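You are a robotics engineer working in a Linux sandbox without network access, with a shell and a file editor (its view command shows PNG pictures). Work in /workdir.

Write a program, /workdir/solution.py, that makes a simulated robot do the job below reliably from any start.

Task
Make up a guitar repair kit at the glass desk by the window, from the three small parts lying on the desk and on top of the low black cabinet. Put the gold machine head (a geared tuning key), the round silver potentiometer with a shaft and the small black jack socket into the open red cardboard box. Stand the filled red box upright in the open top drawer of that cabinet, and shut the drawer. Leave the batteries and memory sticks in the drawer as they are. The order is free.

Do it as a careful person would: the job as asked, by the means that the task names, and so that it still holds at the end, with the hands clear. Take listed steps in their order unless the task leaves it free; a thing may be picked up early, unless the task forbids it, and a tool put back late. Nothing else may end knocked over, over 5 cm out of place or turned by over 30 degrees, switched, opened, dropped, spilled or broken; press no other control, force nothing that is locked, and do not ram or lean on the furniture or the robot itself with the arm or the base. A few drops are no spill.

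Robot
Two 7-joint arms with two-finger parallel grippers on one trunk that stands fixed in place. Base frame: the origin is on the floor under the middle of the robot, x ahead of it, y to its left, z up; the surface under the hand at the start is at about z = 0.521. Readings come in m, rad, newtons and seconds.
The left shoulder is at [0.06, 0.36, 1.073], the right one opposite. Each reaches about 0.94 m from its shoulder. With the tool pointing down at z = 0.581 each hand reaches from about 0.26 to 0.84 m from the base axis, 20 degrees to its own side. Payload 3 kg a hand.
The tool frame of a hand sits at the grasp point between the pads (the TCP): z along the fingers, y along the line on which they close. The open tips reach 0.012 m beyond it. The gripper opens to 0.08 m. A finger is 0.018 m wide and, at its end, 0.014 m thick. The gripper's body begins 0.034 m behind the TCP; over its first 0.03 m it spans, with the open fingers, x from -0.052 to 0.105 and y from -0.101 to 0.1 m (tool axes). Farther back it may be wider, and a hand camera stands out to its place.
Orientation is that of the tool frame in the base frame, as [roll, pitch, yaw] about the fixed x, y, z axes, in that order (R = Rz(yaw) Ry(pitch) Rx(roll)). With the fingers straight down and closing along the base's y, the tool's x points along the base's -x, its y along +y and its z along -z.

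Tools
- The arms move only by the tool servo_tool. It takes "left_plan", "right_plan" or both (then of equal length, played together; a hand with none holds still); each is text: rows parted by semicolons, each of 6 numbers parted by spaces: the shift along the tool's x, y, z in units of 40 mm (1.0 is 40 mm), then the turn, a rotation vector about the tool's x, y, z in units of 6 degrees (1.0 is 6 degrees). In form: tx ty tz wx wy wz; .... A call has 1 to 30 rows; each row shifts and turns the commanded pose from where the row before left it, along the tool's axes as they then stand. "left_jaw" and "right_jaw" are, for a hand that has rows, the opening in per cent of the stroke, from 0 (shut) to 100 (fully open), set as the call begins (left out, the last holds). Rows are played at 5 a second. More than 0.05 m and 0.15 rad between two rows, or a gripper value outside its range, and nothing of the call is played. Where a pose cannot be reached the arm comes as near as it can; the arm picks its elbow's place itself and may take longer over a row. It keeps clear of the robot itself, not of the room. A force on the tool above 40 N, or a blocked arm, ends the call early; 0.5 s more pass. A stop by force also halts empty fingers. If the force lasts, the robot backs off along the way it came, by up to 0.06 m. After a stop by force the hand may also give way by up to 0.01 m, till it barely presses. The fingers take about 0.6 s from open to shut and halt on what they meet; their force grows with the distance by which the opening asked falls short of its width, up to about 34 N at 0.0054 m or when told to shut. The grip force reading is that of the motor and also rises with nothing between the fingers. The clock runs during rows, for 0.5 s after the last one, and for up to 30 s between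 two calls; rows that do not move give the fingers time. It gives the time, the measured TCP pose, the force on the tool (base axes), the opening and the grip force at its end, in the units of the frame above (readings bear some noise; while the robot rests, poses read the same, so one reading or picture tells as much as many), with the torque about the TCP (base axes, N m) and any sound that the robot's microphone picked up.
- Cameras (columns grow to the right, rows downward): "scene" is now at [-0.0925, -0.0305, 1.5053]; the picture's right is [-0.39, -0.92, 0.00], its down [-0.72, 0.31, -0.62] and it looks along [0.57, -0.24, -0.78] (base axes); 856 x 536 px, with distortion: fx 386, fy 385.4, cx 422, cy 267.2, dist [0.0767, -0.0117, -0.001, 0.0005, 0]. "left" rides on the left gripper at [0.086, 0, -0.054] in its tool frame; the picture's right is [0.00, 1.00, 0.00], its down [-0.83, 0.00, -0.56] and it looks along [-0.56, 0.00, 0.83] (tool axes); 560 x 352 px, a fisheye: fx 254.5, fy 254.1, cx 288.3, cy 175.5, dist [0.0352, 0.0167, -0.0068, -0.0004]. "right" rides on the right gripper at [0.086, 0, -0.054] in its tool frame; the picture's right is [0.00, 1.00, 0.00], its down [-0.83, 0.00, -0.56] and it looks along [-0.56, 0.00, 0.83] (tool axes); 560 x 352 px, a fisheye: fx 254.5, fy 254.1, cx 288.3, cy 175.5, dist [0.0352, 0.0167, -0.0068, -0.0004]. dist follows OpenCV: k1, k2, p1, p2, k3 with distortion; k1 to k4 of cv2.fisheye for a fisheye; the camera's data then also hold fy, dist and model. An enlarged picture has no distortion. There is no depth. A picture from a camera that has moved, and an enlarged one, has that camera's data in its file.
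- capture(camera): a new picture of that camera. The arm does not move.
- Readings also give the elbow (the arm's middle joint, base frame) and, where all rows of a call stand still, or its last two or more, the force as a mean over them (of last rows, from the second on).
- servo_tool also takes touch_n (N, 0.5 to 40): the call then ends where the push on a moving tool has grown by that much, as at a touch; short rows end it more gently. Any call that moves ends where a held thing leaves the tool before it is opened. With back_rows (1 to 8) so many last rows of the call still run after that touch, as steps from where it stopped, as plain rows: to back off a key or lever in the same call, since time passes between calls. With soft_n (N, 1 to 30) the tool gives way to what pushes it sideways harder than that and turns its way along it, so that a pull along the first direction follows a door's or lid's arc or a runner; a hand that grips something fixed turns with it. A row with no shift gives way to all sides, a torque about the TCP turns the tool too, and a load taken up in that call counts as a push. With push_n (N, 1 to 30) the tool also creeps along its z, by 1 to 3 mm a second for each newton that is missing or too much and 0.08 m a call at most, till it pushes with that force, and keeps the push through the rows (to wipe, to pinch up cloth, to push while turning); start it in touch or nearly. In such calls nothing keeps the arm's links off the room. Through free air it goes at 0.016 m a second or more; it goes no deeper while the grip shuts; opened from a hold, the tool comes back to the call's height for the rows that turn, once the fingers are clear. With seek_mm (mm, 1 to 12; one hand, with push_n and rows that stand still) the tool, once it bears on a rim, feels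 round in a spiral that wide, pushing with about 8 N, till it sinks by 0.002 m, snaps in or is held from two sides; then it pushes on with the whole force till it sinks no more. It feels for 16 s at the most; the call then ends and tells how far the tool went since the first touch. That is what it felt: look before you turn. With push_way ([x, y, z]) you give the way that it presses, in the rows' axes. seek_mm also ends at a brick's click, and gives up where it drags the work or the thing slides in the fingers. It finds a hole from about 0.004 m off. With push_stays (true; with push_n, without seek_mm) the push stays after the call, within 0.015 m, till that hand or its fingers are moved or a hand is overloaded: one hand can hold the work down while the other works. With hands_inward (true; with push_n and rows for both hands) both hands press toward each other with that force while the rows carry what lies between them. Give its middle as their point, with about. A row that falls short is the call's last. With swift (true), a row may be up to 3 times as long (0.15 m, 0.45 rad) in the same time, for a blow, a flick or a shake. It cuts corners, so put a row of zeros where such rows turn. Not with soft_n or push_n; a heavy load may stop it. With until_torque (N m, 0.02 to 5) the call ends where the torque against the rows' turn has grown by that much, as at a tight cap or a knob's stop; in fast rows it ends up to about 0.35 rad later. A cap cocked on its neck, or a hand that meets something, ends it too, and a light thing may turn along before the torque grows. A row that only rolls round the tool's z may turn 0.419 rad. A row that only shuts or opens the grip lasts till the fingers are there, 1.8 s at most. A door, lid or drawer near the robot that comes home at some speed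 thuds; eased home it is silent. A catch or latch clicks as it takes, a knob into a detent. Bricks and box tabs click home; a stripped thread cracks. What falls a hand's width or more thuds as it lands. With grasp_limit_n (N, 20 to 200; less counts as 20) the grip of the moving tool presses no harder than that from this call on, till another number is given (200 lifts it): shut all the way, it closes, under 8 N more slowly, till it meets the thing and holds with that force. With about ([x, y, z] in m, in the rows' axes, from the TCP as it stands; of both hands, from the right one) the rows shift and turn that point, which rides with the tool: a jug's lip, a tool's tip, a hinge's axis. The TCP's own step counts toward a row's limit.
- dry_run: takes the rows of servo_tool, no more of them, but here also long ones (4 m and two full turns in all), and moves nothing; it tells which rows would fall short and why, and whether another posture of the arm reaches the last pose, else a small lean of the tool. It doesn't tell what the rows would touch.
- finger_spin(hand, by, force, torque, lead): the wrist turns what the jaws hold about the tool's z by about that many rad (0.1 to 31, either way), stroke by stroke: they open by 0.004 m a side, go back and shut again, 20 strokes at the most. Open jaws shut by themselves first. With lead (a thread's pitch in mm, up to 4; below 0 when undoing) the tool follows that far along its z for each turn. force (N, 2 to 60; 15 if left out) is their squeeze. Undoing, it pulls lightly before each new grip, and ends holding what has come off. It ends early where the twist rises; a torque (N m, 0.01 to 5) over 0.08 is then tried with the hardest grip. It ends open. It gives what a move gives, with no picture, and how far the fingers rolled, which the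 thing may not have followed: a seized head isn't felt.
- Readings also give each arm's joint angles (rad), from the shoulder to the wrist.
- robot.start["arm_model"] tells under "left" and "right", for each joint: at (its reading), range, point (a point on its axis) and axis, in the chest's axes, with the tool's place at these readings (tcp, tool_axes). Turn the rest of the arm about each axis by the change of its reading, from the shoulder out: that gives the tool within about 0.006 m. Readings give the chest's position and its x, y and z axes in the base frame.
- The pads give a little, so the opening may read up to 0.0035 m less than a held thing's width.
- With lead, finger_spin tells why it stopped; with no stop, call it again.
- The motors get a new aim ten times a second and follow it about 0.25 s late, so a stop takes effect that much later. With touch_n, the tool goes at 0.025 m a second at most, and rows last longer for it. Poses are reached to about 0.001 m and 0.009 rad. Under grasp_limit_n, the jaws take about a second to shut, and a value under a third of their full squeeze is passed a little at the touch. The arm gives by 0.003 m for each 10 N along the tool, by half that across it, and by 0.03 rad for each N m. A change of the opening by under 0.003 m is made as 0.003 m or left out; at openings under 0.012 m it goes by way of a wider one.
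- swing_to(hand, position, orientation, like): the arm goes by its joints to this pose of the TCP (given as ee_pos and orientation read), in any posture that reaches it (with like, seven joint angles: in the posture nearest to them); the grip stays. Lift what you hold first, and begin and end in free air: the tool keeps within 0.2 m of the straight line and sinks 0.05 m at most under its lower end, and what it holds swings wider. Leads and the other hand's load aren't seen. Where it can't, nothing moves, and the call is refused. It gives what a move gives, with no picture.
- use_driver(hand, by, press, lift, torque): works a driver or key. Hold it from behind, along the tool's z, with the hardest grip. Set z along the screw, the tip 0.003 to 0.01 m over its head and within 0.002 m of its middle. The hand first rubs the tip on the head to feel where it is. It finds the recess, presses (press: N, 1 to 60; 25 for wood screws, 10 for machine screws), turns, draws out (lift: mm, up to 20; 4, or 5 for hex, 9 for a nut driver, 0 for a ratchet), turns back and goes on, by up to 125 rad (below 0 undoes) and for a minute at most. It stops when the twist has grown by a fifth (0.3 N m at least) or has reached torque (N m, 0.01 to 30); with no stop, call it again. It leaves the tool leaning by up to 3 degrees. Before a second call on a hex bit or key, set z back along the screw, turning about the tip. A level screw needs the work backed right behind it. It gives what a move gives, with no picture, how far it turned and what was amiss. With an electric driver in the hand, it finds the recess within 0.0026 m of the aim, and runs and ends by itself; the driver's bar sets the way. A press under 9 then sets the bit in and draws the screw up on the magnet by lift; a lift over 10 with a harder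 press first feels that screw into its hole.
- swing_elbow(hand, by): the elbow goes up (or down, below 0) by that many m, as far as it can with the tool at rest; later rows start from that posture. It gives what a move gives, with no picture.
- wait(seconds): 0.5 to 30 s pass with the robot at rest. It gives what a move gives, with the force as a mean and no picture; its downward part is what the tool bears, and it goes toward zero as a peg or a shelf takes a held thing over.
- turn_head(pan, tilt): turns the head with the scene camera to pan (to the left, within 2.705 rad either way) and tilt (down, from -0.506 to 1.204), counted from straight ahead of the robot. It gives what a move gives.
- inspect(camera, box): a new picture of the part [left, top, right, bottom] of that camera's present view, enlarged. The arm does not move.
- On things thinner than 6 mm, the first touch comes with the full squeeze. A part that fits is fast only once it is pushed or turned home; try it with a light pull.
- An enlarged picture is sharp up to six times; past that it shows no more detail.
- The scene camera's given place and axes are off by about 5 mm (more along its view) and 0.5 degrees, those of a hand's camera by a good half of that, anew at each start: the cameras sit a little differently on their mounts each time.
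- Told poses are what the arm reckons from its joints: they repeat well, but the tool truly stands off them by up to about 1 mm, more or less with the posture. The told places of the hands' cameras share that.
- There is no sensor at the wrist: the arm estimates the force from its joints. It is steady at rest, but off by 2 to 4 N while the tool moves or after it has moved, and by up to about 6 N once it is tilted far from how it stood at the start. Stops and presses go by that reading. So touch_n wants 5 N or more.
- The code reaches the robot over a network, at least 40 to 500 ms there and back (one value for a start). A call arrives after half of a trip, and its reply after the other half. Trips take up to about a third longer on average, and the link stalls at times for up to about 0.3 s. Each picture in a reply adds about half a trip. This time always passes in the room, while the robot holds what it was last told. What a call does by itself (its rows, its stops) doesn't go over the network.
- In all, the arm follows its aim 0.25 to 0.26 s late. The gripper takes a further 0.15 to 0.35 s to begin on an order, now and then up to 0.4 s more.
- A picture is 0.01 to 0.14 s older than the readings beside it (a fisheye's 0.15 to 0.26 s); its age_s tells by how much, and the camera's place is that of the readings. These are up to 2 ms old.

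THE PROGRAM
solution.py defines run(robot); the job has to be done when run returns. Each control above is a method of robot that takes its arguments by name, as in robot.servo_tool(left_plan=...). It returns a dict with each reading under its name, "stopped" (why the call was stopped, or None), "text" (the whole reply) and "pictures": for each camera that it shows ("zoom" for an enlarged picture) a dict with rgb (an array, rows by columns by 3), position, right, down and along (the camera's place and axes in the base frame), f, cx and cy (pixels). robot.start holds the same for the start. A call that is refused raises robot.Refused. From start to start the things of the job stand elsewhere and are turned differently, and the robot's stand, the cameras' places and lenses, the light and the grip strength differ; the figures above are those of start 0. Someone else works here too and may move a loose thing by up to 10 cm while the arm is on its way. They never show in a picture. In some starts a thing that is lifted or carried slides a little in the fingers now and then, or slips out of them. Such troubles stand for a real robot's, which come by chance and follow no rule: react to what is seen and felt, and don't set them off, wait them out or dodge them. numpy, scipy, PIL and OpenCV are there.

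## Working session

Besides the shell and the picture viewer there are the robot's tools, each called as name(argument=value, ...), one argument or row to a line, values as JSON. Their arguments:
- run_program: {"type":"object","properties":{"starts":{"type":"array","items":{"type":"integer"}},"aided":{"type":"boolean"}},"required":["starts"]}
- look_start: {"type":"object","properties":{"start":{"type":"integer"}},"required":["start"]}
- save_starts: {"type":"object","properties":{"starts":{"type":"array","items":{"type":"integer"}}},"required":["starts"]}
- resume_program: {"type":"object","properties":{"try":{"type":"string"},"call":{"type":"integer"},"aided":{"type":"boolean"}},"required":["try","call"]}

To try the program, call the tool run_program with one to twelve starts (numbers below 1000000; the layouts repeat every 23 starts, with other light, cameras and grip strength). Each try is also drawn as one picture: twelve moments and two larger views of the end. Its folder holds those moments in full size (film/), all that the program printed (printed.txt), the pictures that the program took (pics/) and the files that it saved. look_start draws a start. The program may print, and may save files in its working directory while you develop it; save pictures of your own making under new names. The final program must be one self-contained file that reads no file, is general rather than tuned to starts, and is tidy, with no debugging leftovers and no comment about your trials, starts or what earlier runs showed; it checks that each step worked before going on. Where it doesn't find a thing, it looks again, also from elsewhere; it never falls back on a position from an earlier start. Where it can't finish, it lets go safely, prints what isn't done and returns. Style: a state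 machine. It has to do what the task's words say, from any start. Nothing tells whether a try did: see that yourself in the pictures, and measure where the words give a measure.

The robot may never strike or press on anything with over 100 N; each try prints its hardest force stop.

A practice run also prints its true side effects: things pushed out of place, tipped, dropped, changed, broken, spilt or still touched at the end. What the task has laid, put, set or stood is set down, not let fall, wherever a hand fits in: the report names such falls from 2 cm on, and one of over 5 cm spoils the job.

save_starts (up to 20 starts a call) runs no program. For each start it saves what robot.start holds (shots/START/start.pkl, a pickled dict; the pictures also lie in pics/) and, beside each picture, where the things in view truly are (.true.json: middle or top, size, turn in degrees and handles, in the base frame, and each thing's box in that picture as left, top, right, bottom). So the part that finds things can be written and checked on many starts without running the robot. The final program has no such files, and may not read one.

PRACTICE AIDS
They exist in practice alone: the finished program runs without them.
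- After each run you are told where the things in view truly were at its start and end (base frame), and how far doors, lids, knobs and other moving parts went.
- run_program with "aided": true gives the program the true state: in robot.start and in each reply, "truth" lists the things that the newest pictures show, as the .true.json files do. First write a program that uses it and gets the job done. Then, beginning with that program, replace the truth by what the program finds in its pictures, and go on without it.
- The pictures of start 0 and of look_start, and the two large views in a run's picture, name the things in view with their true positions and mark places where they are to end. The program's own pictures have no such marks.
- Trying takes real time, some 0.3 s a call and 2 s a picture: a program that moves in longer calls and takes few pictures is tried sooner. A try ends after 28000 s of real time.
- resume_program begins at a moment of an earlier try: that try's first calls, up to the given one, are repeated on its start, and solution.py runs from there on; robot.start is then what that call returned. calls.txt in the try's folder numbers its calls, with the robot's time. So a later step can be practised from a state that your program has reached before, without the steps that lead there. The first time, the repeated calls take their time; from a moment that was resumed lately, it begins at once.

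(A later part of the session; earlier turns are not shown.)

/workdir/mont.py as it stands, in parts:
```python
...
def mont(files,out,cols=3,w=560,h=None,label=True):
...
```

```bash
mkdir -p /workdir/dev && cd /workdir/dev && cat > base.py <<'E'
import math
import numpy as np
import cv2
from scipy.spatial.transform import Rotation

UP = np.array([0.0, 0.0, 1.0])

def unit(v):
    v = np.asarray(v, float)
    return v / np.maximum(np.linalg.norm(v, axis=-1, keepdims=True), 1e-12)

def turn(axis, angle):
    return Rotation.from_rotvec(unit(axis) * np.asarray(angle)[..., None]).as_matrix()

def pose(R=np.eye(3), p=(0, 0, 0)):
    T = np.eye(4)
    T[:3, :3], T[:3, 3] = R, p
    return T

def apply(T, points):
    return np.asarray(points, float) @ T[:3, :3].T + T[:3, 3]

class View:
    def __init__(self, pic):
        self.rgb = pic.get("rgb")
        self.eye = np.array(pic["position"], float)
        self.axes = np.array([pic["right"], pic["down"], pic["along"]], float)
        self.f = np.array([pic["f"], pic.get("fy", pic["f"])], float)
        self.c = np.array([pic["cx"], pic["cy"]], float)
        self.model = pic.get("model")
        self.dist = np.array(pic.get("dist", np.zeros(5)), float)

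    def project(self, points):
        p = (np.asarray(points, float) - self.eye) @ self.axes.T
        k = self.dist
        if self.model == "fisheye":
            r = np.maximum(np.hypot(p[..., 0], p[..., 1]), 1e-9)
            t = np.minimum(np.arctan2(r, p[..., 2]), 1.6)
            s = t * t
            xy = p[..., :2] * (t * (1 + s * (k[0] + s * (k[1] + s * (k[2] + s * k[3])))) / r)[..., None]
        else:
            xy = p[..., :2] / np.maximum(p[..., 2:], 1e-3)
            if self.model:
                x, y = xy[..., 0], xy[..., 1]
                s = np.minimum(x * x + y * y, 3.0)
                g = 1 + s * (k[0] + s * (k[1] + s * k[4]))
                xy = np.stack([x * g + 2 * k[2] * x * y + k[3] * (s + 2 * x * x),
                               y * g + k[2] * (s + 2 * y * y) + 2 * k[3] * x * y], -1)
        return xy * self.f + self.c

    def rays(self, uv):
        xy = ((np.asarray(uv, float) - self.c) / self.f).reshape(-1, 1, 2)
        if self.model == "fisheye":
            xy = cv2.fisheye.undistortPoints(xy, np.eye(3), self.dist[:4])
        elif self.model:
            xy = cv2.undistortPoints(xy, np.eye(3), self.dist)
        d = np.c_[xy.reshape(-1, 2), np.ones(len(xy))] @ self.axes
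        return unit(d).reshape(np.shape(uv)[:-1] + (3,))

    def on_plane(self, uv, z):
        d = self.rays(uv)
        return self.eye + d * ((z - self.eye[2]) / d[..., 2])[..., None]

def tool_pose(r, hand):
    return pose(Rotation.from_euler("xyz", r[hand + "_orientation"]).as_matrix(), r[hand + "_ee_pos"])

def rows_between(A, B, step=0.04, ang=0.13):
    rv = Rotation.from_matrix(A[:3, :3].T @ B[:3, :3]).as_rotvec()
    d = B[:3, 3] - A[:3, 3]
    n = max(1, math.ceil(np.linalg.norm(d) / step), math.ceil(np.linalg.norm(rv) / ang))
    out = []
    for i in range(n):
        R = A[:3, :3] @ Rotation.from_rotvec(rv * i / n).as_matrix()
        out.append(np.r_[R.T @ d / n / 0.04, np.degrees(rv / n) / 6])
    return out

def text(rows):
    return "; ".join(" ".join("%.5f" % v for v in r) for r in rows)

def tool_R(heading, tilt=0.0, roll=0.0):
    """heading: direction of tool -x when pointing down"""
    return turn(UP, heading) @ turn([0, 1, 0], -tilt) @ np.diag([-1.0, 1, -1]) @ turn(UP, roll)

def zoom_on(robot, cam, view, point, radius):
    d = np.linalg.norm(point - view.eye)
    ring = point + radius * np.array([[a, b, c] for a in (-1, 1) for b in (-1, 1) for c in (-.6, .6)])
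    uv = view.project(ring)
    lo, hi = uv.min(0), uv.max(0)
    H, W = view.rgb.shape[:2]
    box = [max(0, lo[0]), max(0, lo[1]), min(W, hi[0]), min(H, hi[1])]
    return robot.inspect(camera=cam, box=[int(round(b)) for b in box])
E
cat > exp1.py <<'E'
import pickle
def run(robot):
    s = robot.start
    T = {t['name']: t for t in s['truth']}
    log = []
    last = [s]
    def swing(hand, R, p):
        try:
            last[0] = robot.swing_to(hand=hand, position=list(map(float, p)), orientation=Rotation.from_matrix(R).as_euler('xyz').tolist())
            return True
        except robot.Refused as e:
            print('refused', hand, p, e); return False
    def line(hand, R, p, **kw):
        rows = rows_between(tool_pose(last[0], hand), pose(R, p))
        for i in range(0, len(rows), 30):
            last[0] = robot.servo_tool(**{hand + '_plan': text(rows[i:i+30])}, **kw)
        err = np.linalg.norm(tool_pose(last[0], hand)[:3, 3] - p)
        if err > 0.004 or last[0]['stopped']: print('short', hand, p, err, last[0]['stopped'])
    def keep(tag, r):
        for k, p in r['pictures'].items():
            log.append((tag, k, p, {a: b for a, b in last[0].items() if a not in ('pictures', 'text', 'truth')}))
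        return View(list(r['pictures'].values())[0])
    # gripper views
    line('right', tool_R(0), [0.45, -0.45, 1.1])
    robot.turn_head(pan=0.1, tilt=0.6)
    v = keep('scene', robot.capture(camera='scene'))
    P = np.array([0.55, 0.03, 1.1])
    for k, (h, t, jaw) in enumerate([(0, -0.55, 100), (0, -0.55, 0), (np.pi/2, 0, 100), (-np.pi/2, 0, 100)]):
        R = tool_R(0, -0.55) @ turn(UP, h)
        line('left', R, P, left_jaw=jaw)
        last[0] = robot.wait(seconds=1)
        keep('grip%d' % k, zoom_on(robot, 'scene', v, P - R[:, 2] * 0.05, 0.11))
        keep('gripcam%d' % k, robot.capture(camera='left'))
        if k < 2: keep('gripzoom%d' % k, robot.inspect(camera='left', box=[100, 200, 460, 350]))
    line('left', tool_R(0), P)
    for hand, names in (('left', ['two hundred fifty k potentiometer', 'jack socket', 'tea box']), ('right', ['spare machine head'])):
        for n in names:
            c = np.array(T[n]['centre'])
            box = n == 'tea box'
            for h, off in [(0, (0, 0, .10)), (0, (-.08, 0, .07)), (1.5, (0, -.08, .07)), (-1.5, (0, .08, .07)), (0, (0.07, 0, .12)), (-2.9, (0.0, 0, .10)), (0, (0, 0, .15))]:
                if hand == 'right': h = -h if abs(h) < 2 else 2.9; off = (off[0], -off[1] * .5, off[2] + .04)
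                p = c + off + np.array([0, 0, 0.05 if box else 0.04])
                if abs(h) > 2: line(hand, tool_R(h / 2), p)
                line(hand, tool_R(h), p)
                last[0] = robot.wait(seconds=0.5)
                v = keep(n + ' full', robot.capture(camera=hand))
                try: keep(n, zoom_on(robot, hand, v, c, 0.07 if box else 0.025))
                except Exception as e: print(e)
                if abs(h) > 2: line(hand, tool_R(h / 2), p)
        line(hand, tool_R(0), [0.35, 0.6 if hand == 'left' else -0.42, 1.0])
    pickle.dump((T, log), open('log.pkl', 'wb'))
E
cat base.py exp1.py > ../solution.py
```

```text
(no output)
```

run_program(
  starts=[18],
  aided=true,
)

```text
start 18: the program ran to its end; ended at 202 s after 144 calls; force stops 0; side effects: none; picture: runs/004_start18/film.png
truly, at the start (base frame, m): spare machine head middle [0.759, -0.31, 0.708], turned 26.0 degrees; tea box middle [0.621, 0.053, 0.789], turned -4.0 degrees; two hundred fifty k potentiometer middle [0.597, 0.292, 0.765], turned -99.0 degrees; jack socket middle [0.729, 0.218, 0.758], turned -55.0 degrees; vcab top [0.579, -0.388, 0.521], turned -90.0 degrees; vase cabinet top drawer middle [0.52, -0.388, 0.563], slid to 0.3 (shut 0.0, open 0.328)
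truly, at the end (base frame, m): spare machine head middle [0.759, -0.31, 0.708], turned 26.0 degrees; tea box middle [0.621, 0.053, 0.789], turned -4.0 degrees; two hundred fifty k potentiometer middle [0.597, 0.292, 0.765], turned -99.0 degrees; jack socket middle [0.729, 0.218, 0.758], turned -55.0 degrees; vcab top [0.579, -0.388, 0.521], turned -90.0 degrees; vase cabinet top drawer middle [0.52, -0.388, 0.563], slid to 0.3 (shut 0.0, open 0.328); computer mouse middle [0.305, 0.775, 0.675], turned 20.0 degrees
truly, parts that move: vase cabinet top drawer slides from 0 (shut) to 328 (open) mm: 300 at the start, 300 to 300 on the way, 300 at the end; printer power button slides from 0 (shut) to 2 (open) mm: -0 at the start, -0 to -0 on the way, -0 at the end; desk lamp arm turns from -25 (shut) to 20 (open) degrees: -0 at the start, -0 to -0 on the way, -0 at the end; desk lamp switch turns from -7 (shut) to 7 (open) degrees: 7 at the start, 7 to 7 on the way, 7 at the end; inner tower top drawer slides from 0 (shut) to 296 (open) mm: 0 at the start, 0 to 0 on the way, 0 at the end; outer tower top drawer slides from 0 (shut) to 296 (open) mm: 0 at the start, 0 to 0 on the way, 0 at the end
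```

```bash
cd /workdir; ls runs/004_start18; cat runs/004_start18/printed.txt | head; python3 -c "
import pickle,mont,glob
f=glob.glob('runs/004_start18/**/log.pkl',recursive=True)[0]; print(f)
T,log=pickle.load(open(f,'rb'))
print([(i,l[0][:9]) for i,l in enumerate(log)])
mont.mont([l[2]['rgb'] for l in log if l[0].startswith('grip') and not l[0].startswith('gripcam')],'/tmp/m.png',3,640,480)
"
```

```text
calls.txt
film
film.png
log.pkl
pics
printed.txt
solution.py
runs/004_start18/log.pkl
[(0, 'scene'), (1, 'grip0'), (2, 'gripcam0'), (3, 'gripzoom0'), (4, 'grip1'), (5, 'gripcam1'), (6, 'gripzoom1'), (7, 'grip2'), (8, 'gripcam2'), (9, 'grip3'), (10, 'gripcam3'), (11, 'two hundr'), (12, 'two hundr'), (13, 'two hundr'), (14, 'two hundr'), (15, 'two hundr'), (16, 'two hundr'), (17, 'two hundr'), (18, 'two hundr'), (19, 'two hundr'), (20, 'two hundr'), (21, 'two hundr'), (22, 'two hundr'), (23, 'two hundr'), (24, 'two hundr'), (25, 'jack sock'), (26, 'jack sock'), (27, 'jack sock'), (28, 'jack sock'), (29, 'jack sock'), (30, 'jack sock'), (31, 'jack sock'), (32, 'jack sock'), (33, 'jack sock'), (34, 'jack sock'), (35, 'jack sock'), (36, 'jack sock'), (37, 'jack sock'), (38, 'jack sock'), (39, 'tea box f'), (40, 'tea box'), (41, 'tea box f'), (42, 'tea box'), (43, 'tea box f'), (44, 'tea box'), (45, 'tea box f'), (46, 'tea box'), (47, 'tea box f'), (48, 'tea box'), (49, 'tea box f'), (50, 'tea box'), (51, 'tea box f'), (52, 'tea box'), (53, 'spare mac'), (54, 'spare mac'), (55, 'spare mac'), (56, 'spare mac'), (57, 'spare mac'), (58, 'spare mac'), (59, 'spare mac'), (60, 'spare mac'), (61, 'spare mac'), (62, 'spare mac'), (63, 'spare mac'), (64, 'spare mac'), (65, 'spare mac'), (66, 'spare mac')]
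```

View /tmp/m.png

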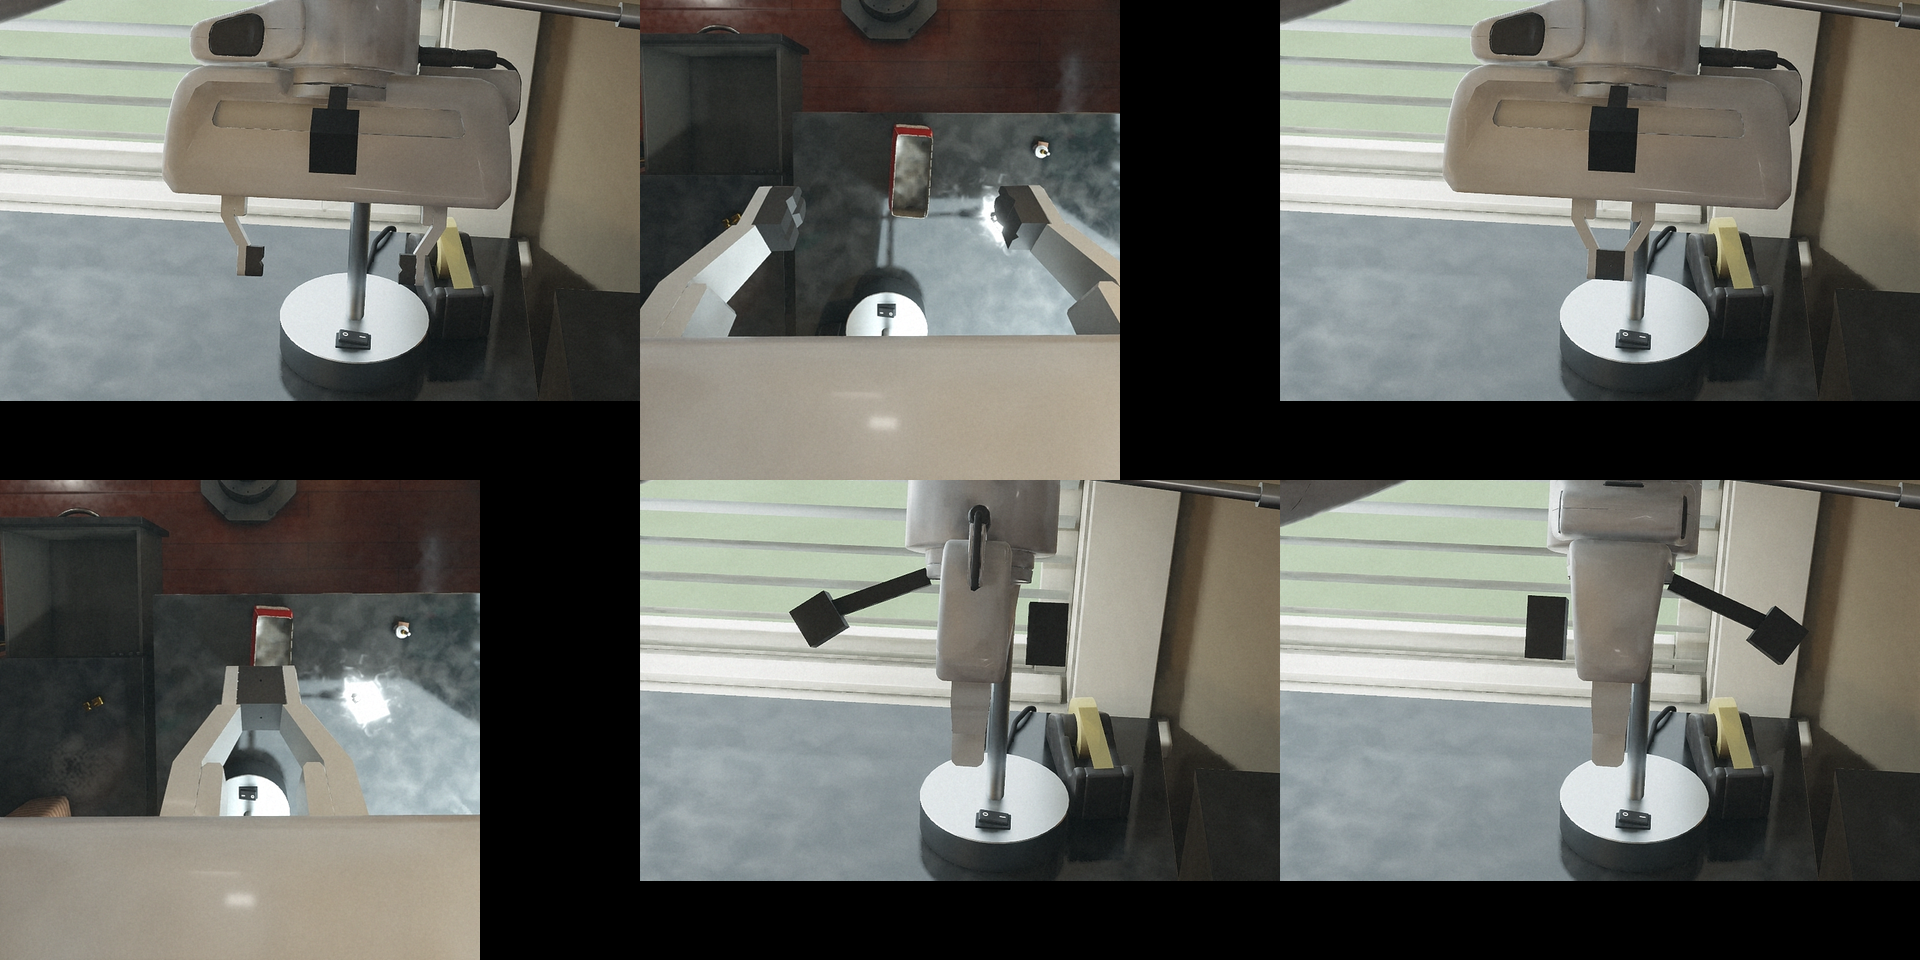

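```bash
cd /workdir/dev; cat > t1.py <<'E'
import pickle,sys; sys.path.insert(0,'..')
from base import *; import mont
T,log=pickle.load(open('../runs/004_start18/log.pkl','rb'))
ims=[]
for i,ax in ((7,0),(4,1)):
    tag,k,p,r=log[i]; v=View(p); H=tool_pose(r,'left'); im=p['rgb'].copy()
    for a in np.arange(-.12,.121,.02):
        P=np.zeros((2,3)); P[:,ax]=a; P[:,2]=[-.16,.02]; u=v.project(apply(H,P)).astype(int); cv2.line(im,tuple(u[0]),tuple(u[1]),(255,0,0) if abs(a)<1e-6 else (0,255,255),1)
    for z in np.arange(-.16,.021,.02):
        P=np.zeros((2,3)); P[:,ax]=[-.12,.12]; P[:,2]=z; u=v.project(apply(H,P)).astype(int); cv2.line(im,tuple(u[0]),tuple(u[1]),(255,0,0) if abs(z)<1e-6 else (0,255,255),1)
    ims.append(im); print((v.eye-H[:3,3])@H[:3,:3])
mont.mont(ims,'/tmp/m.png',2,856)
mont.mont([l[2]['rgb'] for l in log[11:] if l[1]=='zoom'],'/tmp/m2.png',7,280)
E
python3 t1.py
```

```text
[-0.02006489 -0.75588314 -0.04301192]
[ 0.75634673 -0.02436278 -0.03748726]
```

View /tmp/m.png

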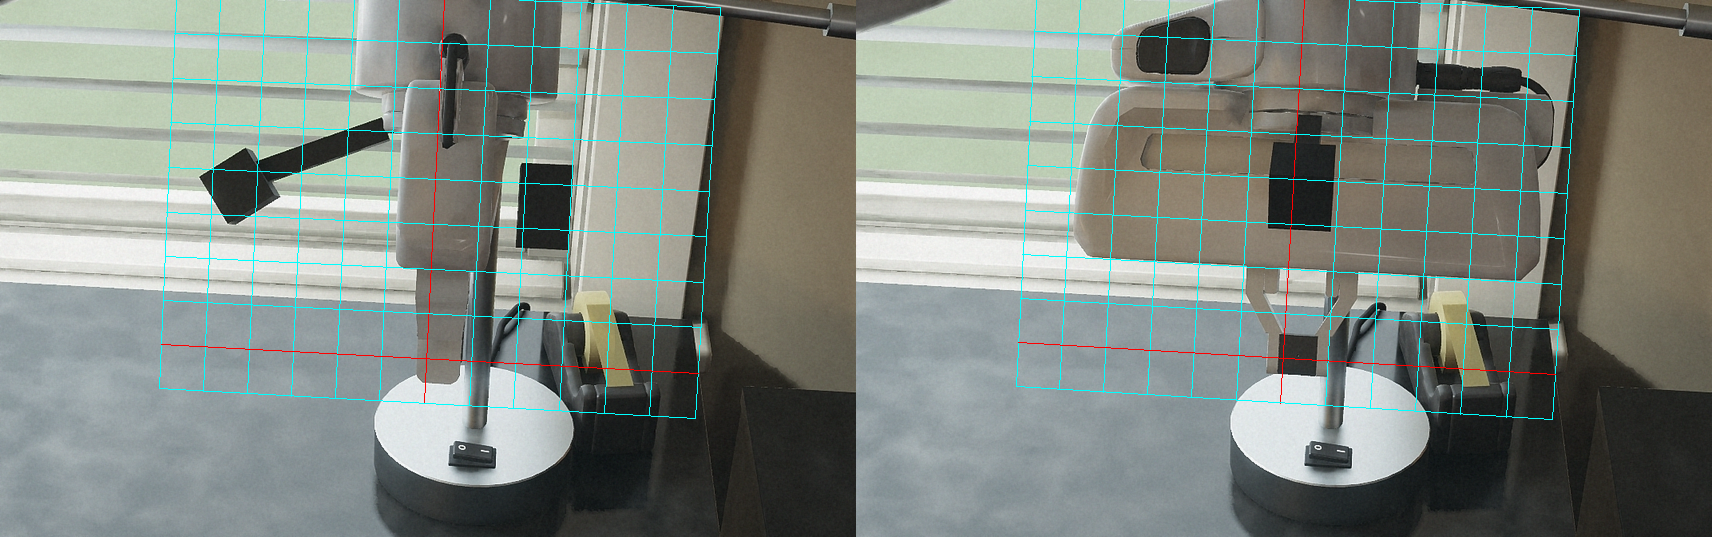

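View /tmp/m2.png

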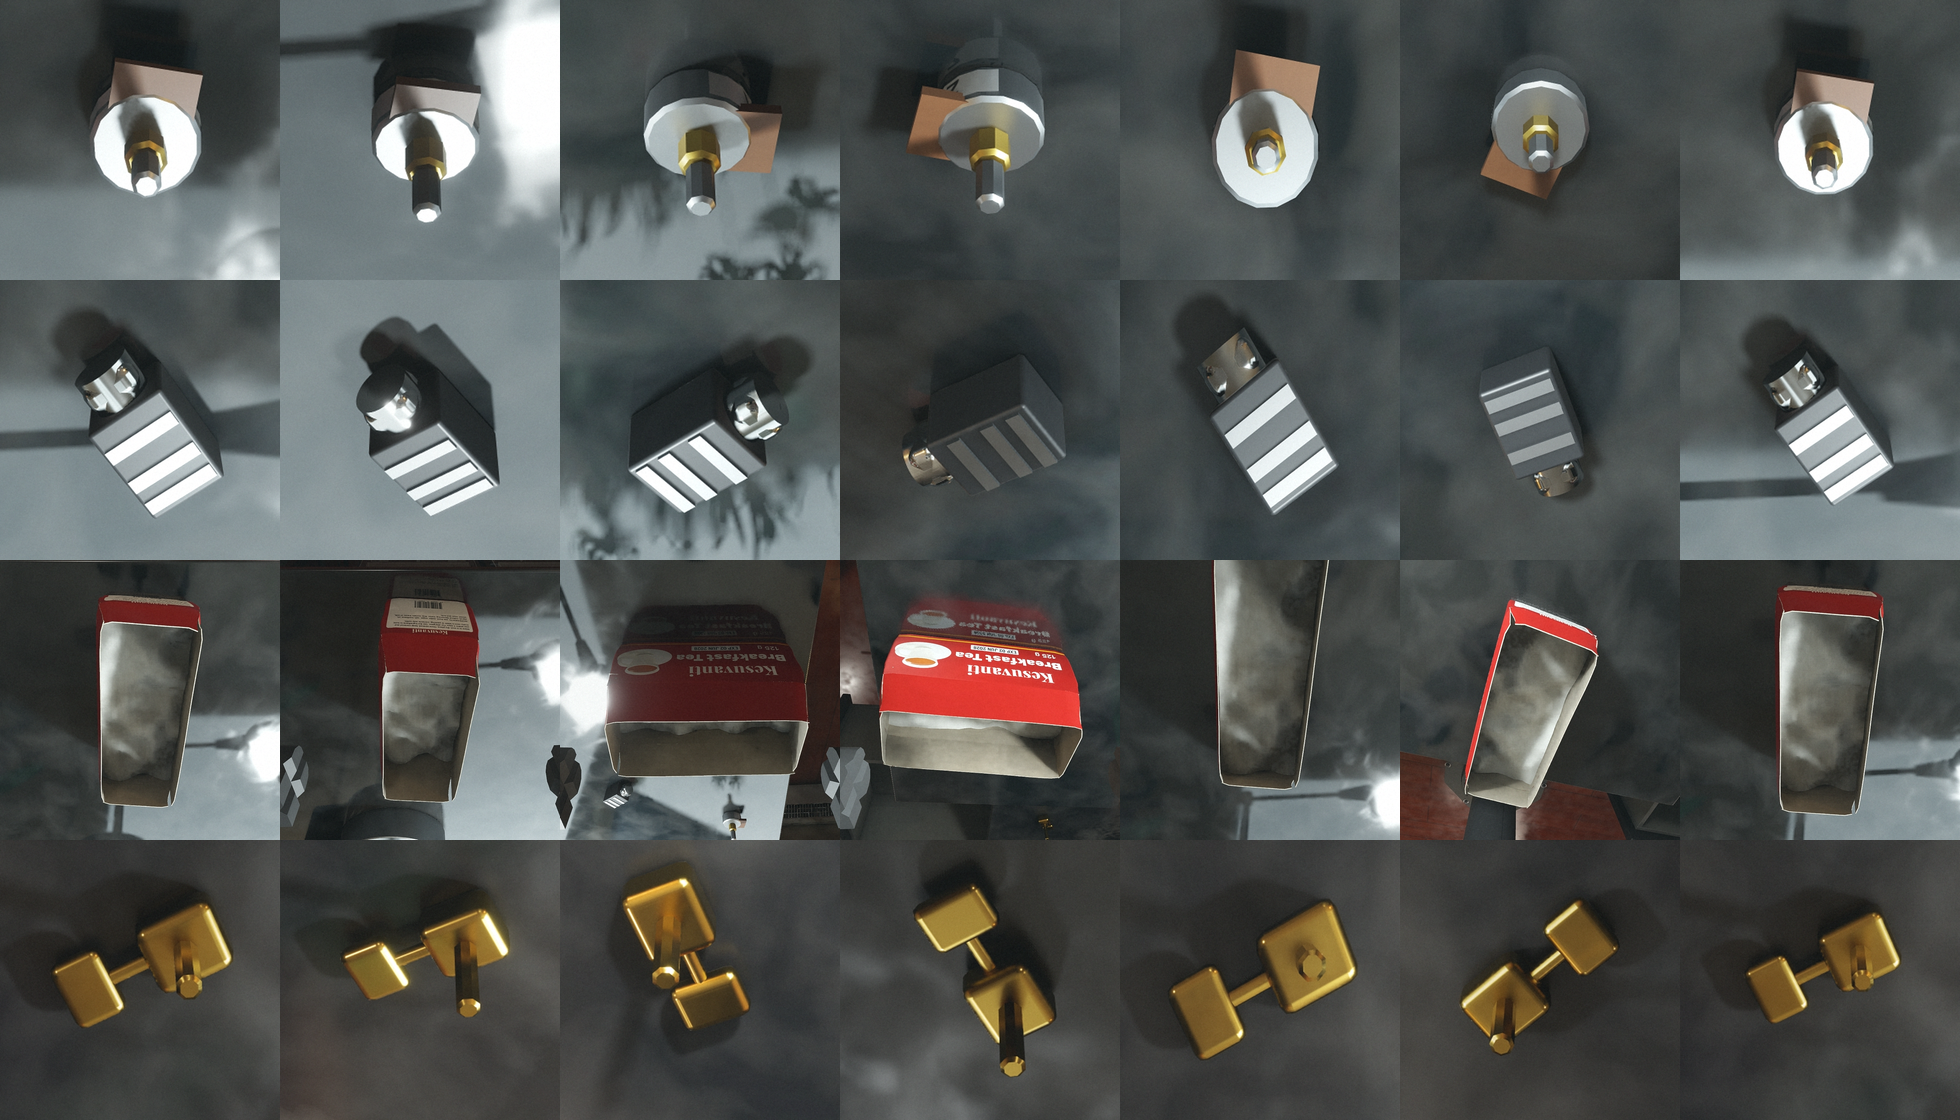

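```bash
cd /workdir/dev; cat > shapes0.py <<'E'
from base import *
from scipy.spatial import ConvexHull
from scipy import ndimage

def block(x0, x1, y0, y1, z0, z1):
    return np.array([[x, y, z] for x in (x0, x1) for y in (y0, y1) for z in (z0, z1)], float)

def rod(a, b, radius, sides=16):
    a, b = np.array(a, float), np.array(b, float)
    u = unit(np.cross(b - a, [1, 0, 0] if abs(unit(b - a)[0]) < 0.9 else UP))
    ring = turn(b - a, np.arange(sides) * 2 * np.pi / sides) @ u * radius
    return np.r_[a + ring, b + ring]

class Shape:
    def __init__(self, solids, lines=(), spacing=0.001):
        self.planes, edges = [], []
        for corners in solids:
            hull = ConvexHull(corners)
            self.planes.append(np.unique(hull.equations.round(6), axis=0))
            for i, others in enumerate(hull.neighbors):
                for k, j in enumerate(others):
                    m, n = hull.equations[i, :3], hull.equations[j, :3]
                    if i < j and m @ n < 0.995:
                        edges.append((*corners[np.delete(hull.simplices[i], k)], m, n, m @ n < 0.6))
        edges += [(np.array(a), np.array(b), n, n, True) for a, b, n in lines]
        rows = []
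        for a, b, m, n, sharp in edges:
            count = max(1, round(np.linalg.norm(b - a) / spacing))
            rows += [np.r_[a + (b - a) * (i + 0.5) / count, unit(b - a), m, n, sharp] for i in range(count)]
        rows = np.array(rows)
        for planes in self.planes:
            rows = rows[(rows[:, :3] @ planes[:, :3].T + planes[:, 3]).max(1) > -3e-4]
        self.points, self.along, self.face_a, self.face_b = np.split(rows[:, :12], 4, axis=1)
        self.sharp = rows[:, 12] > 0
        self.corners = np.vstack(solids)

    def outline(self, eye):
        sight = eye - self.points
        a, b = (sight * self.face_a).sum(1) > 0, (sight * self.face_b).sum(1) > 0
        seen = np.flatnonzero((a != b) | (a & self.sharp))
        for planes in self.planes:
            outside = self.points[seen] @ planes[:, :3].T + planes[:, 3] + 3e-4
            rate = sight[seen] @ planes[:, :3].T + 1e-12
            t = -outside / rate
            enter = np.where(rate < 0, t, 0).max(1)
            leave = np.where(rate > 0, t, 1).min(1)
            seen = seen[enter >= leave]
        return self.points[seen], self.along[seen]

def edge_field(rgb, sigma=1.0, floor=2.0):
    im = cv2.GaussianBlur(rgb.astype(np.float32), (0, 0), sigma)
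    gx, gy = cv2.Sobel(im, -1, 1, 0, scale=0.125), cv2.Sobel(im, -1, 0, 1, scale=0.125)
    xx, yy, xy = (gx * gx).mean(2), (gy * gy).mean(2), (gx * gy).mean(2)
    power = xx + yy
    norm = cv2.dilate(power, np.ones((5, 5), np.uint8)) + floor ** 2
    return np.dstack([(xx - yy) / norm, 2 * xy / norm])

def sample(field, uv):
    uv = uv.astype(np.float32).reshape(-1, uv.shape[-2], 2) if uv.ndim > 2 else uv.astype(np.float32)[None]
    return cv2.remap(field, uv, None, cv2.INTER_LINEAR)

def image_edges(view, P, D):
    uv = view.project(P)
    d = unit(view.project(P + 1e-4 * D) - uv)
    return uv, np.stack([d[..., 1] ** 2 - d[..., 0] ** 2, -2 * d[..., 0] * d[..., 1]], -1)

def draw(view, shape, T, im=None):
    im = view.rgb.copy() if im is None else im
    P, D = shape.outline(apply(np.linalg.inv(T), view.eye))
    for u in view.project(apply(T, P)):
        cv2.circle(im, (int(round(u[0])), int(round(u[1]))), 1, (0, 255, 0), -1)
    return im
E
cat > t2.py <<'E'
import pickle,sys; sys.path.insert(0,'..')
from shapes0 import *; import mont
T,log=pickle.load(open('../runs/004_start18/log.pkl','rb'))
# orthographic top and side pictures with a mm grid, from the views that come closest
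ims=[]
for n,hs in (('two hundred fifty k potentiometer',[.012,.03]),('jack socket',[.016,.008]),('spare machine head',[.012,.036]),('tea box',[.078,.0])):
    t=T[n]; M=pose(turn(UP,np.radians(t['yaw'])),t['centre'][:2]+[t['foot_top_z'][0]])
    L=[l for l in log if l[0]==n]
    ext=.08 if n=='tea box' else .025
    for k,h in ((0,hs[0]),(2,hs[0]),(3,hs[0]),(5,hs[0])):
        v=View(L[k][2]); g=np.linspace(-ext,ext,400)
        P=np.dstack([*np.meshgrid(g,-g),np.full((400,400),h)])
        im=cv2.remap(v.rgb,v.project(apply(M,P)).astype(np.float32),None,cv2.INTER_LINEAR)
        for a in np.arange(-ext,ext,ext/4 if ext>.05 else .005):
            u=int((a+ext)/2/ext*399+.5); c=(255,0,0) if abs(a)<1e-6 else (0,160,160)
            im[u,::3]=c; im[::3,u]=c
        ims.append(im)
mont.mont(ims,'/tmp/m.png',4,400)
E
python3 t2.py
```

```text
(no output)
```

View /tmp/m.png

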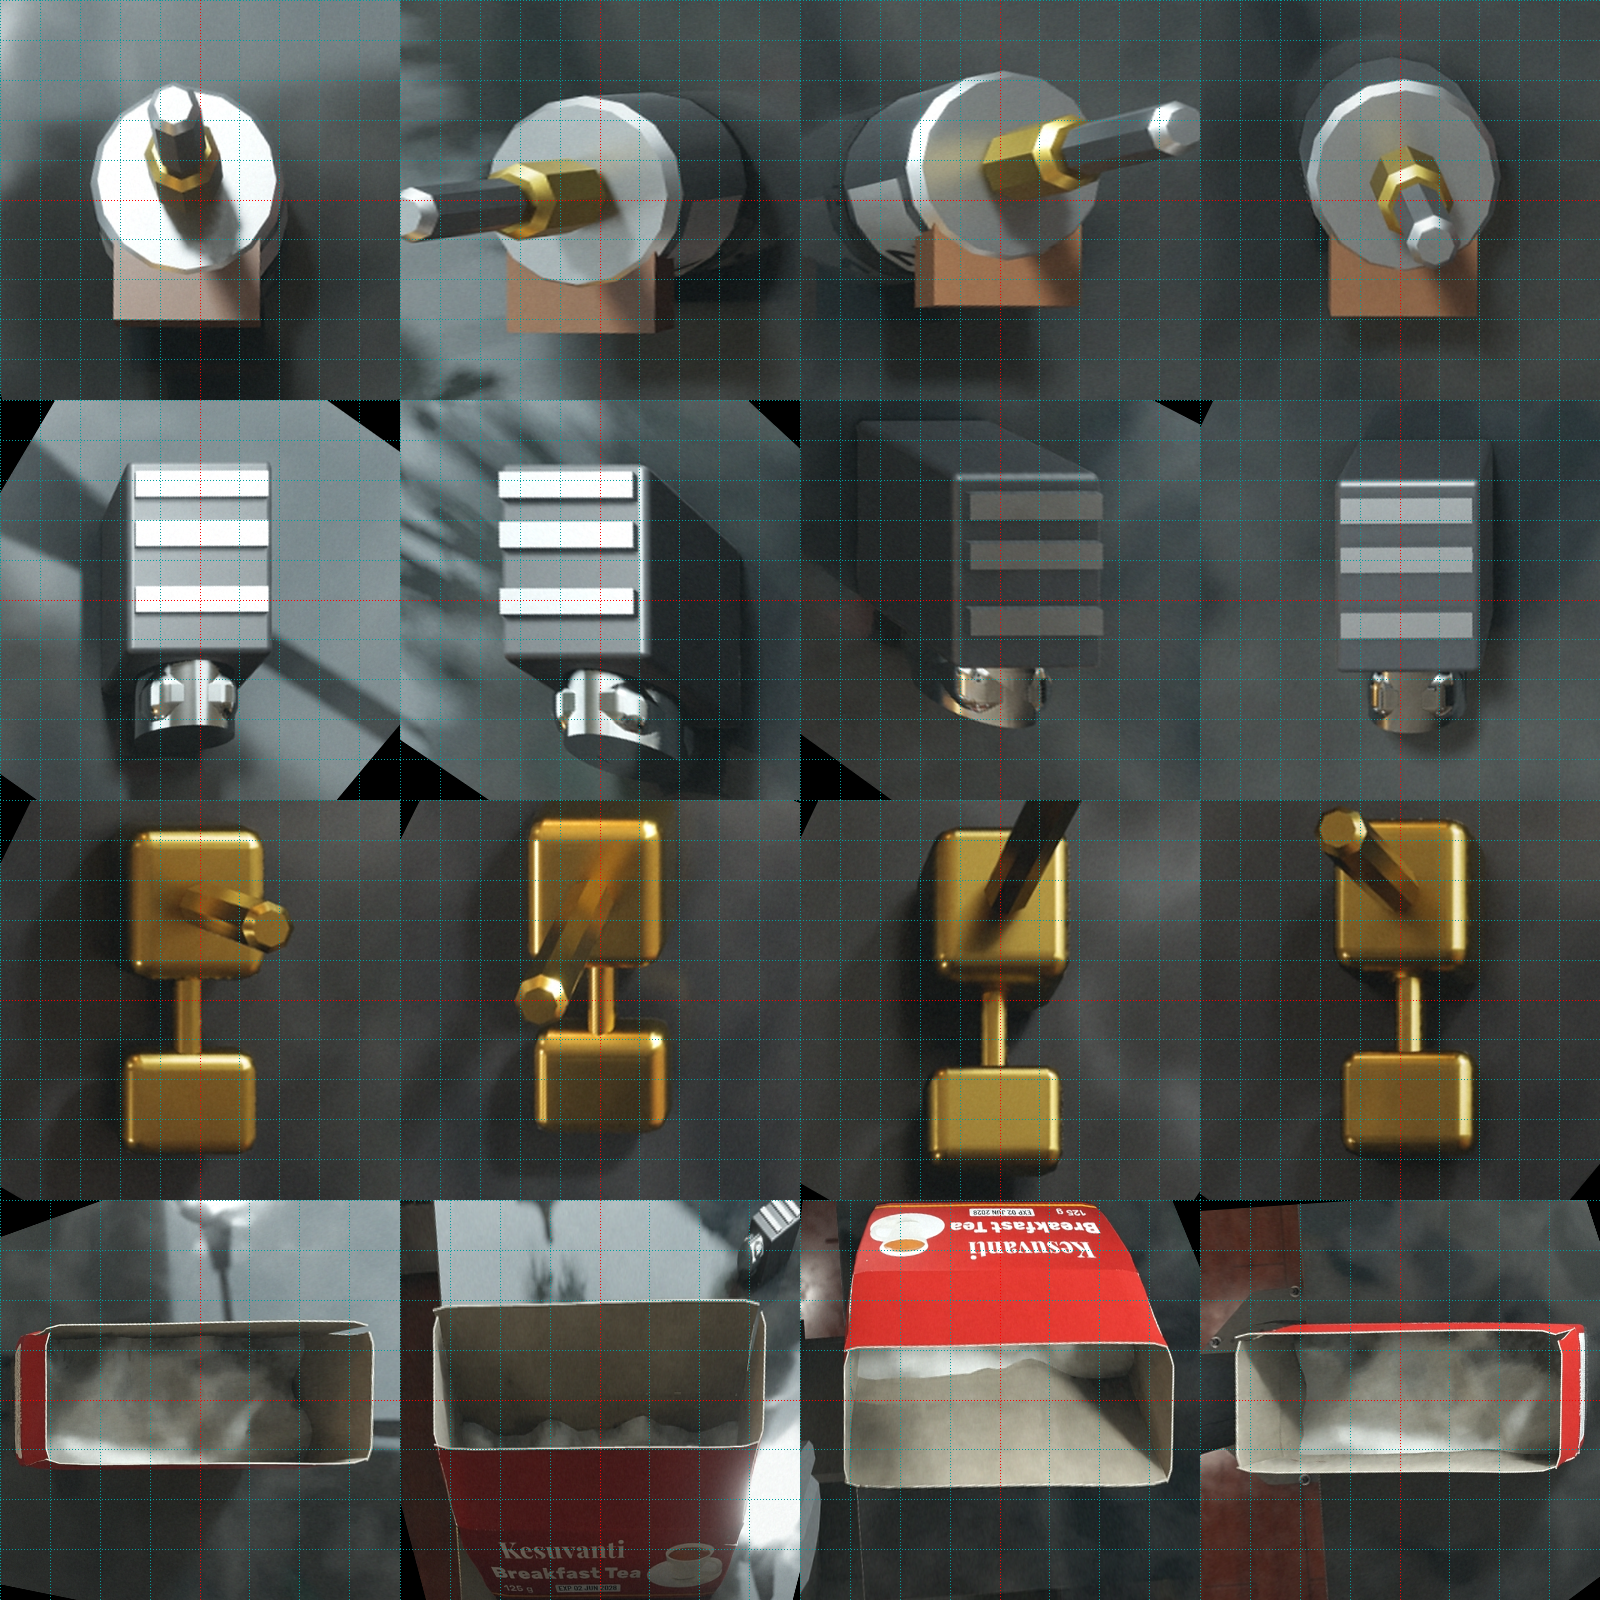

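```bash
cd /workdir/dev; cat > t3.py <<'E'
import pickle,sys; sys.path.insert(0,'..')
from shapes0 import *; import mont
T,log=pickle.load(open('../runs/004_start18/log.pkl','rb'))
def pot(p):
    r,h,tx,ty,t0,t1,br,bh,sr,sh=p
    return Shape([rod([0,.0025,0],[0,.0025,h],r),block(-tx,tx,ty,-.004,t0,t1),rod([0,.0025,h-.001],[0,.0025,bh],br),rod([0,.0025,h],[0,.0025,sh],sr)])
def jack(p):
    w,y0,y1,h,nr,nz,ny,sw,s0,s1,s2,sl,sh=p
    L=[([-sw,s+d,sh],[sw,s+d,sh],UP) for s in (s0,s1,s2) for d in (-sl,sl)]
    return Shape([block(-w,w,y0,y1,0,h),rod([0,ny,nz],[0,0,nz],nr)],L)
def head(p):
    w,y0,y1,h,py,pr,ph,sr,sz,bw,b0,b1,z0,z1=p
    return Shape([block(-w,w,y0,y1,0,h),rod([0,py,h/2],[0,py,ph],pr),rod([0,-.012,sz],[0,.006,sz],sr),block(-bw,bw,b0,b1,z0,z1)])
def box(p):
    a0,b0,a1,b1,h1,a2,b2,h2=p
    return Shape([np.r_[block(-a0,a0,-b0,b0,0,0)[::2],block(-a1,a1,-b1,b1,h1,h1)[::2],block(-a2,a2,-b2,b2,h2,h2)[::2]]],spacing=.004)
ims=[]
for n,f,p in (('two hundred fifty k potentiometer',pot,[12,11,9,-14.5,8,10,4.5,18,3,30]),('jack socket',jack,[9,-8,16,15.5,6.3,8,-16,8,13,6.6,-1.5,1.6,16]),
   ('spare machine head',head,[8.7,2.8,21.2,11.5,12,3,36,1.6,6,8.5,-21,-8.3,3.5,8.5]),('tea box',box,[68,31,70,32,48,65,27,78])):
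    t=T[n]; M=pose(turn(UP,np.radians(t['yaw'])),t['centre'][:2]+[t['foot_top_z'][0]])
    V=[View(l[2]) for l in log if l[0]==n]; p=np.array(p,float)/1000
    F=[cv2.GaussianBlur(edge_field(v.rgb,1.5,1.0),(0,0),2.0) for v in V]
    sh=np.zeros((len(V),2))
    def score(p,R):
        S=f(p); tot=0; out=[]
        for v,fl,s in zip(V,F,sh):
            P,D=S.outline(apply(np.linalg.inv(M),v.eye)); uv,w=image_edges(v,apply(M,P),D@M[:3,:3].T)
            g=np.arange(-R,R+1); G=np.stack(np.meshgrid(g,g),-1).reshape(-1,1,2)+s
            sc=(sample(fl,uv+G)*w).sum(-1).mean(-1); k=sc.argmax(); tot+=sc[k]; out.append(G[k,0])
        return tot/len(V),np.array(out)
    best,sh=score(p,30)
    for st in (.001,.0005,.0005,.00025)+((.002,.001,.001) if n=='tea box' else ()):
        for i in range(len(p)):
            for d in (st,-st):
                q=p.copy(); q[i]+=d; s,o=score(q,2)
                if s>best: best,sh,p=s,o,q
    print(n,best,(p*1000).round(1).tolist(),sh.tolist())
    for k in (1,2,3,5):
        V[k].c+=sh[k]; ims.append(draw(V[k],f(p),M))
mont.mont(ims,'/tmp/m.png',4,330)
E
time python3 t3.py
```

```text
Traceback (most recent call last):
  File "/workdir/dev/t3.py", line 35, in <module>
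    q=p.copy(); q[i]+=d; s,o=score(q,2)
                             ~~~~~^^^^^
  File "/workdir/dev/t3.py", line 25, in score
    S=f(p); tot=0; out=[]
  File "/workdir/dev/t3.py", line 6, in pot
    return Shape([rod([0,.0025,0],[0,.0025,h],r),block(-tx,tx,ty,-.004,t0,t1),rod([0,.0025,h-.001],[0,.0025,bh],br),rod([0,.0025,h],[0,.0025,sh],sr)])
  File "/workdir/dev/shapes0.py", line 18, in __init__
    hull = ConvexHull(corners)
  File "scipy/spatial/_qhull.pyx", line 2492, in scipy.spatial._qhull.ConvexHull.__init__
  File "scipy/spatial/_qhull.pyx", line 356, in scipy.spatial._qhull._Qhull.__init__
scipy.spatial._qhull.QhullError: QH6154 Qhull precision error: Initial simplex is flat (facet 1 is coplanar with the interior point)

While executing:  | qhull i Qt
Options selected for Qhull 2020.2.r 2020/08/31:
  run-id 1500248838  incidence  Qtriangulate  _pre-merge  _zero-centrum
  _max-width 0.018  Error-roundoff 2e-17  _one-merge 1.4e-16
  _near-inside 7e-16  Visible-distance 4e-17  U-max-coplanar 4e-17
  Width-outside 8e-17  _wide-facet 2.4e-16  _maxoutside 1.6e-16

precision problems (corrected unless 'Q0' or an error)
      2 degenerate hyperplanes recomputed with gaussian elimination
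      2 nearly singular or axis-parallel hyperplanes
      2 zero divisors during back substitute
      3 zero divisors during gaussian elimination

The input to qhull appears to be less than 3 dimensional, or a
computation has overflowed.

Qhull could not construct a clearly convex simplex from points:
- p1(v4): -0.009 -0.015 0.009
- p2(v3): -0.009 -0.004 0.009
- p4(v2): 0.009 -0.015 0.009
- p0(v1): -0.009 -0.015 0.009

The center point is coplanar with a facet, or a vertex is coplanar
with a neighboring facet.  The maximum round off error for
computing distances is 2e-17.  The center point, facets and distances
to the center point are as follows:

center point  -0.0045 -0.01188    0.009

facet p2 p4 p0 distance=    0
facet p1 p4 p0 distance= -0.0026
facet p1 p2 p0 distance= -0.0045
facet p1 p2 p4 distance=    0

These points either have a maximum or minimum x-coordinate, or
they maximize the determinant for k coordinates.  Trial points
are first selected from points that maximize a coordinate.

The min and max coordinates for each dimension are:
  0:    -0.009     0.009  difference= 0.018
  1:   -0.0145  -2.225e-308  difference= 0.0145
  2:     0.009     0.009  difference=    0

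If the input should be full dimensional, you have several options that
may determine an initial simplex:
  - use 'QJ'  to joggle the input and make it full dimensional
  - use 'QbB' to scale the points to the unit cube
  - use 'QR0' to randomly rotate the input for different maximum points
  - use 'Qs'  to search all points for the initial simplex
  - use 'En'  to specify a maximum roundoff error less than 2e-17.
  - trace execution with 'T3' to see the determinant for each point.

If the input is lower dimensional:
  - use 'QJ' to joggle the input and make it full dimensional
  - use 'Qbk:0Bk:0' to delete coordinate k from the input.  You should
    pick the coordinate with the least range.  The hull will have the
    correct topology.
  - determine the flat containing the points, rotate the points
    into a coordinate plane, and delete the other coordinates.
  - add one or more points to make the input full dimensional.


real	0m1.610s
user	0m1.480s
sys	0m0.195s
```

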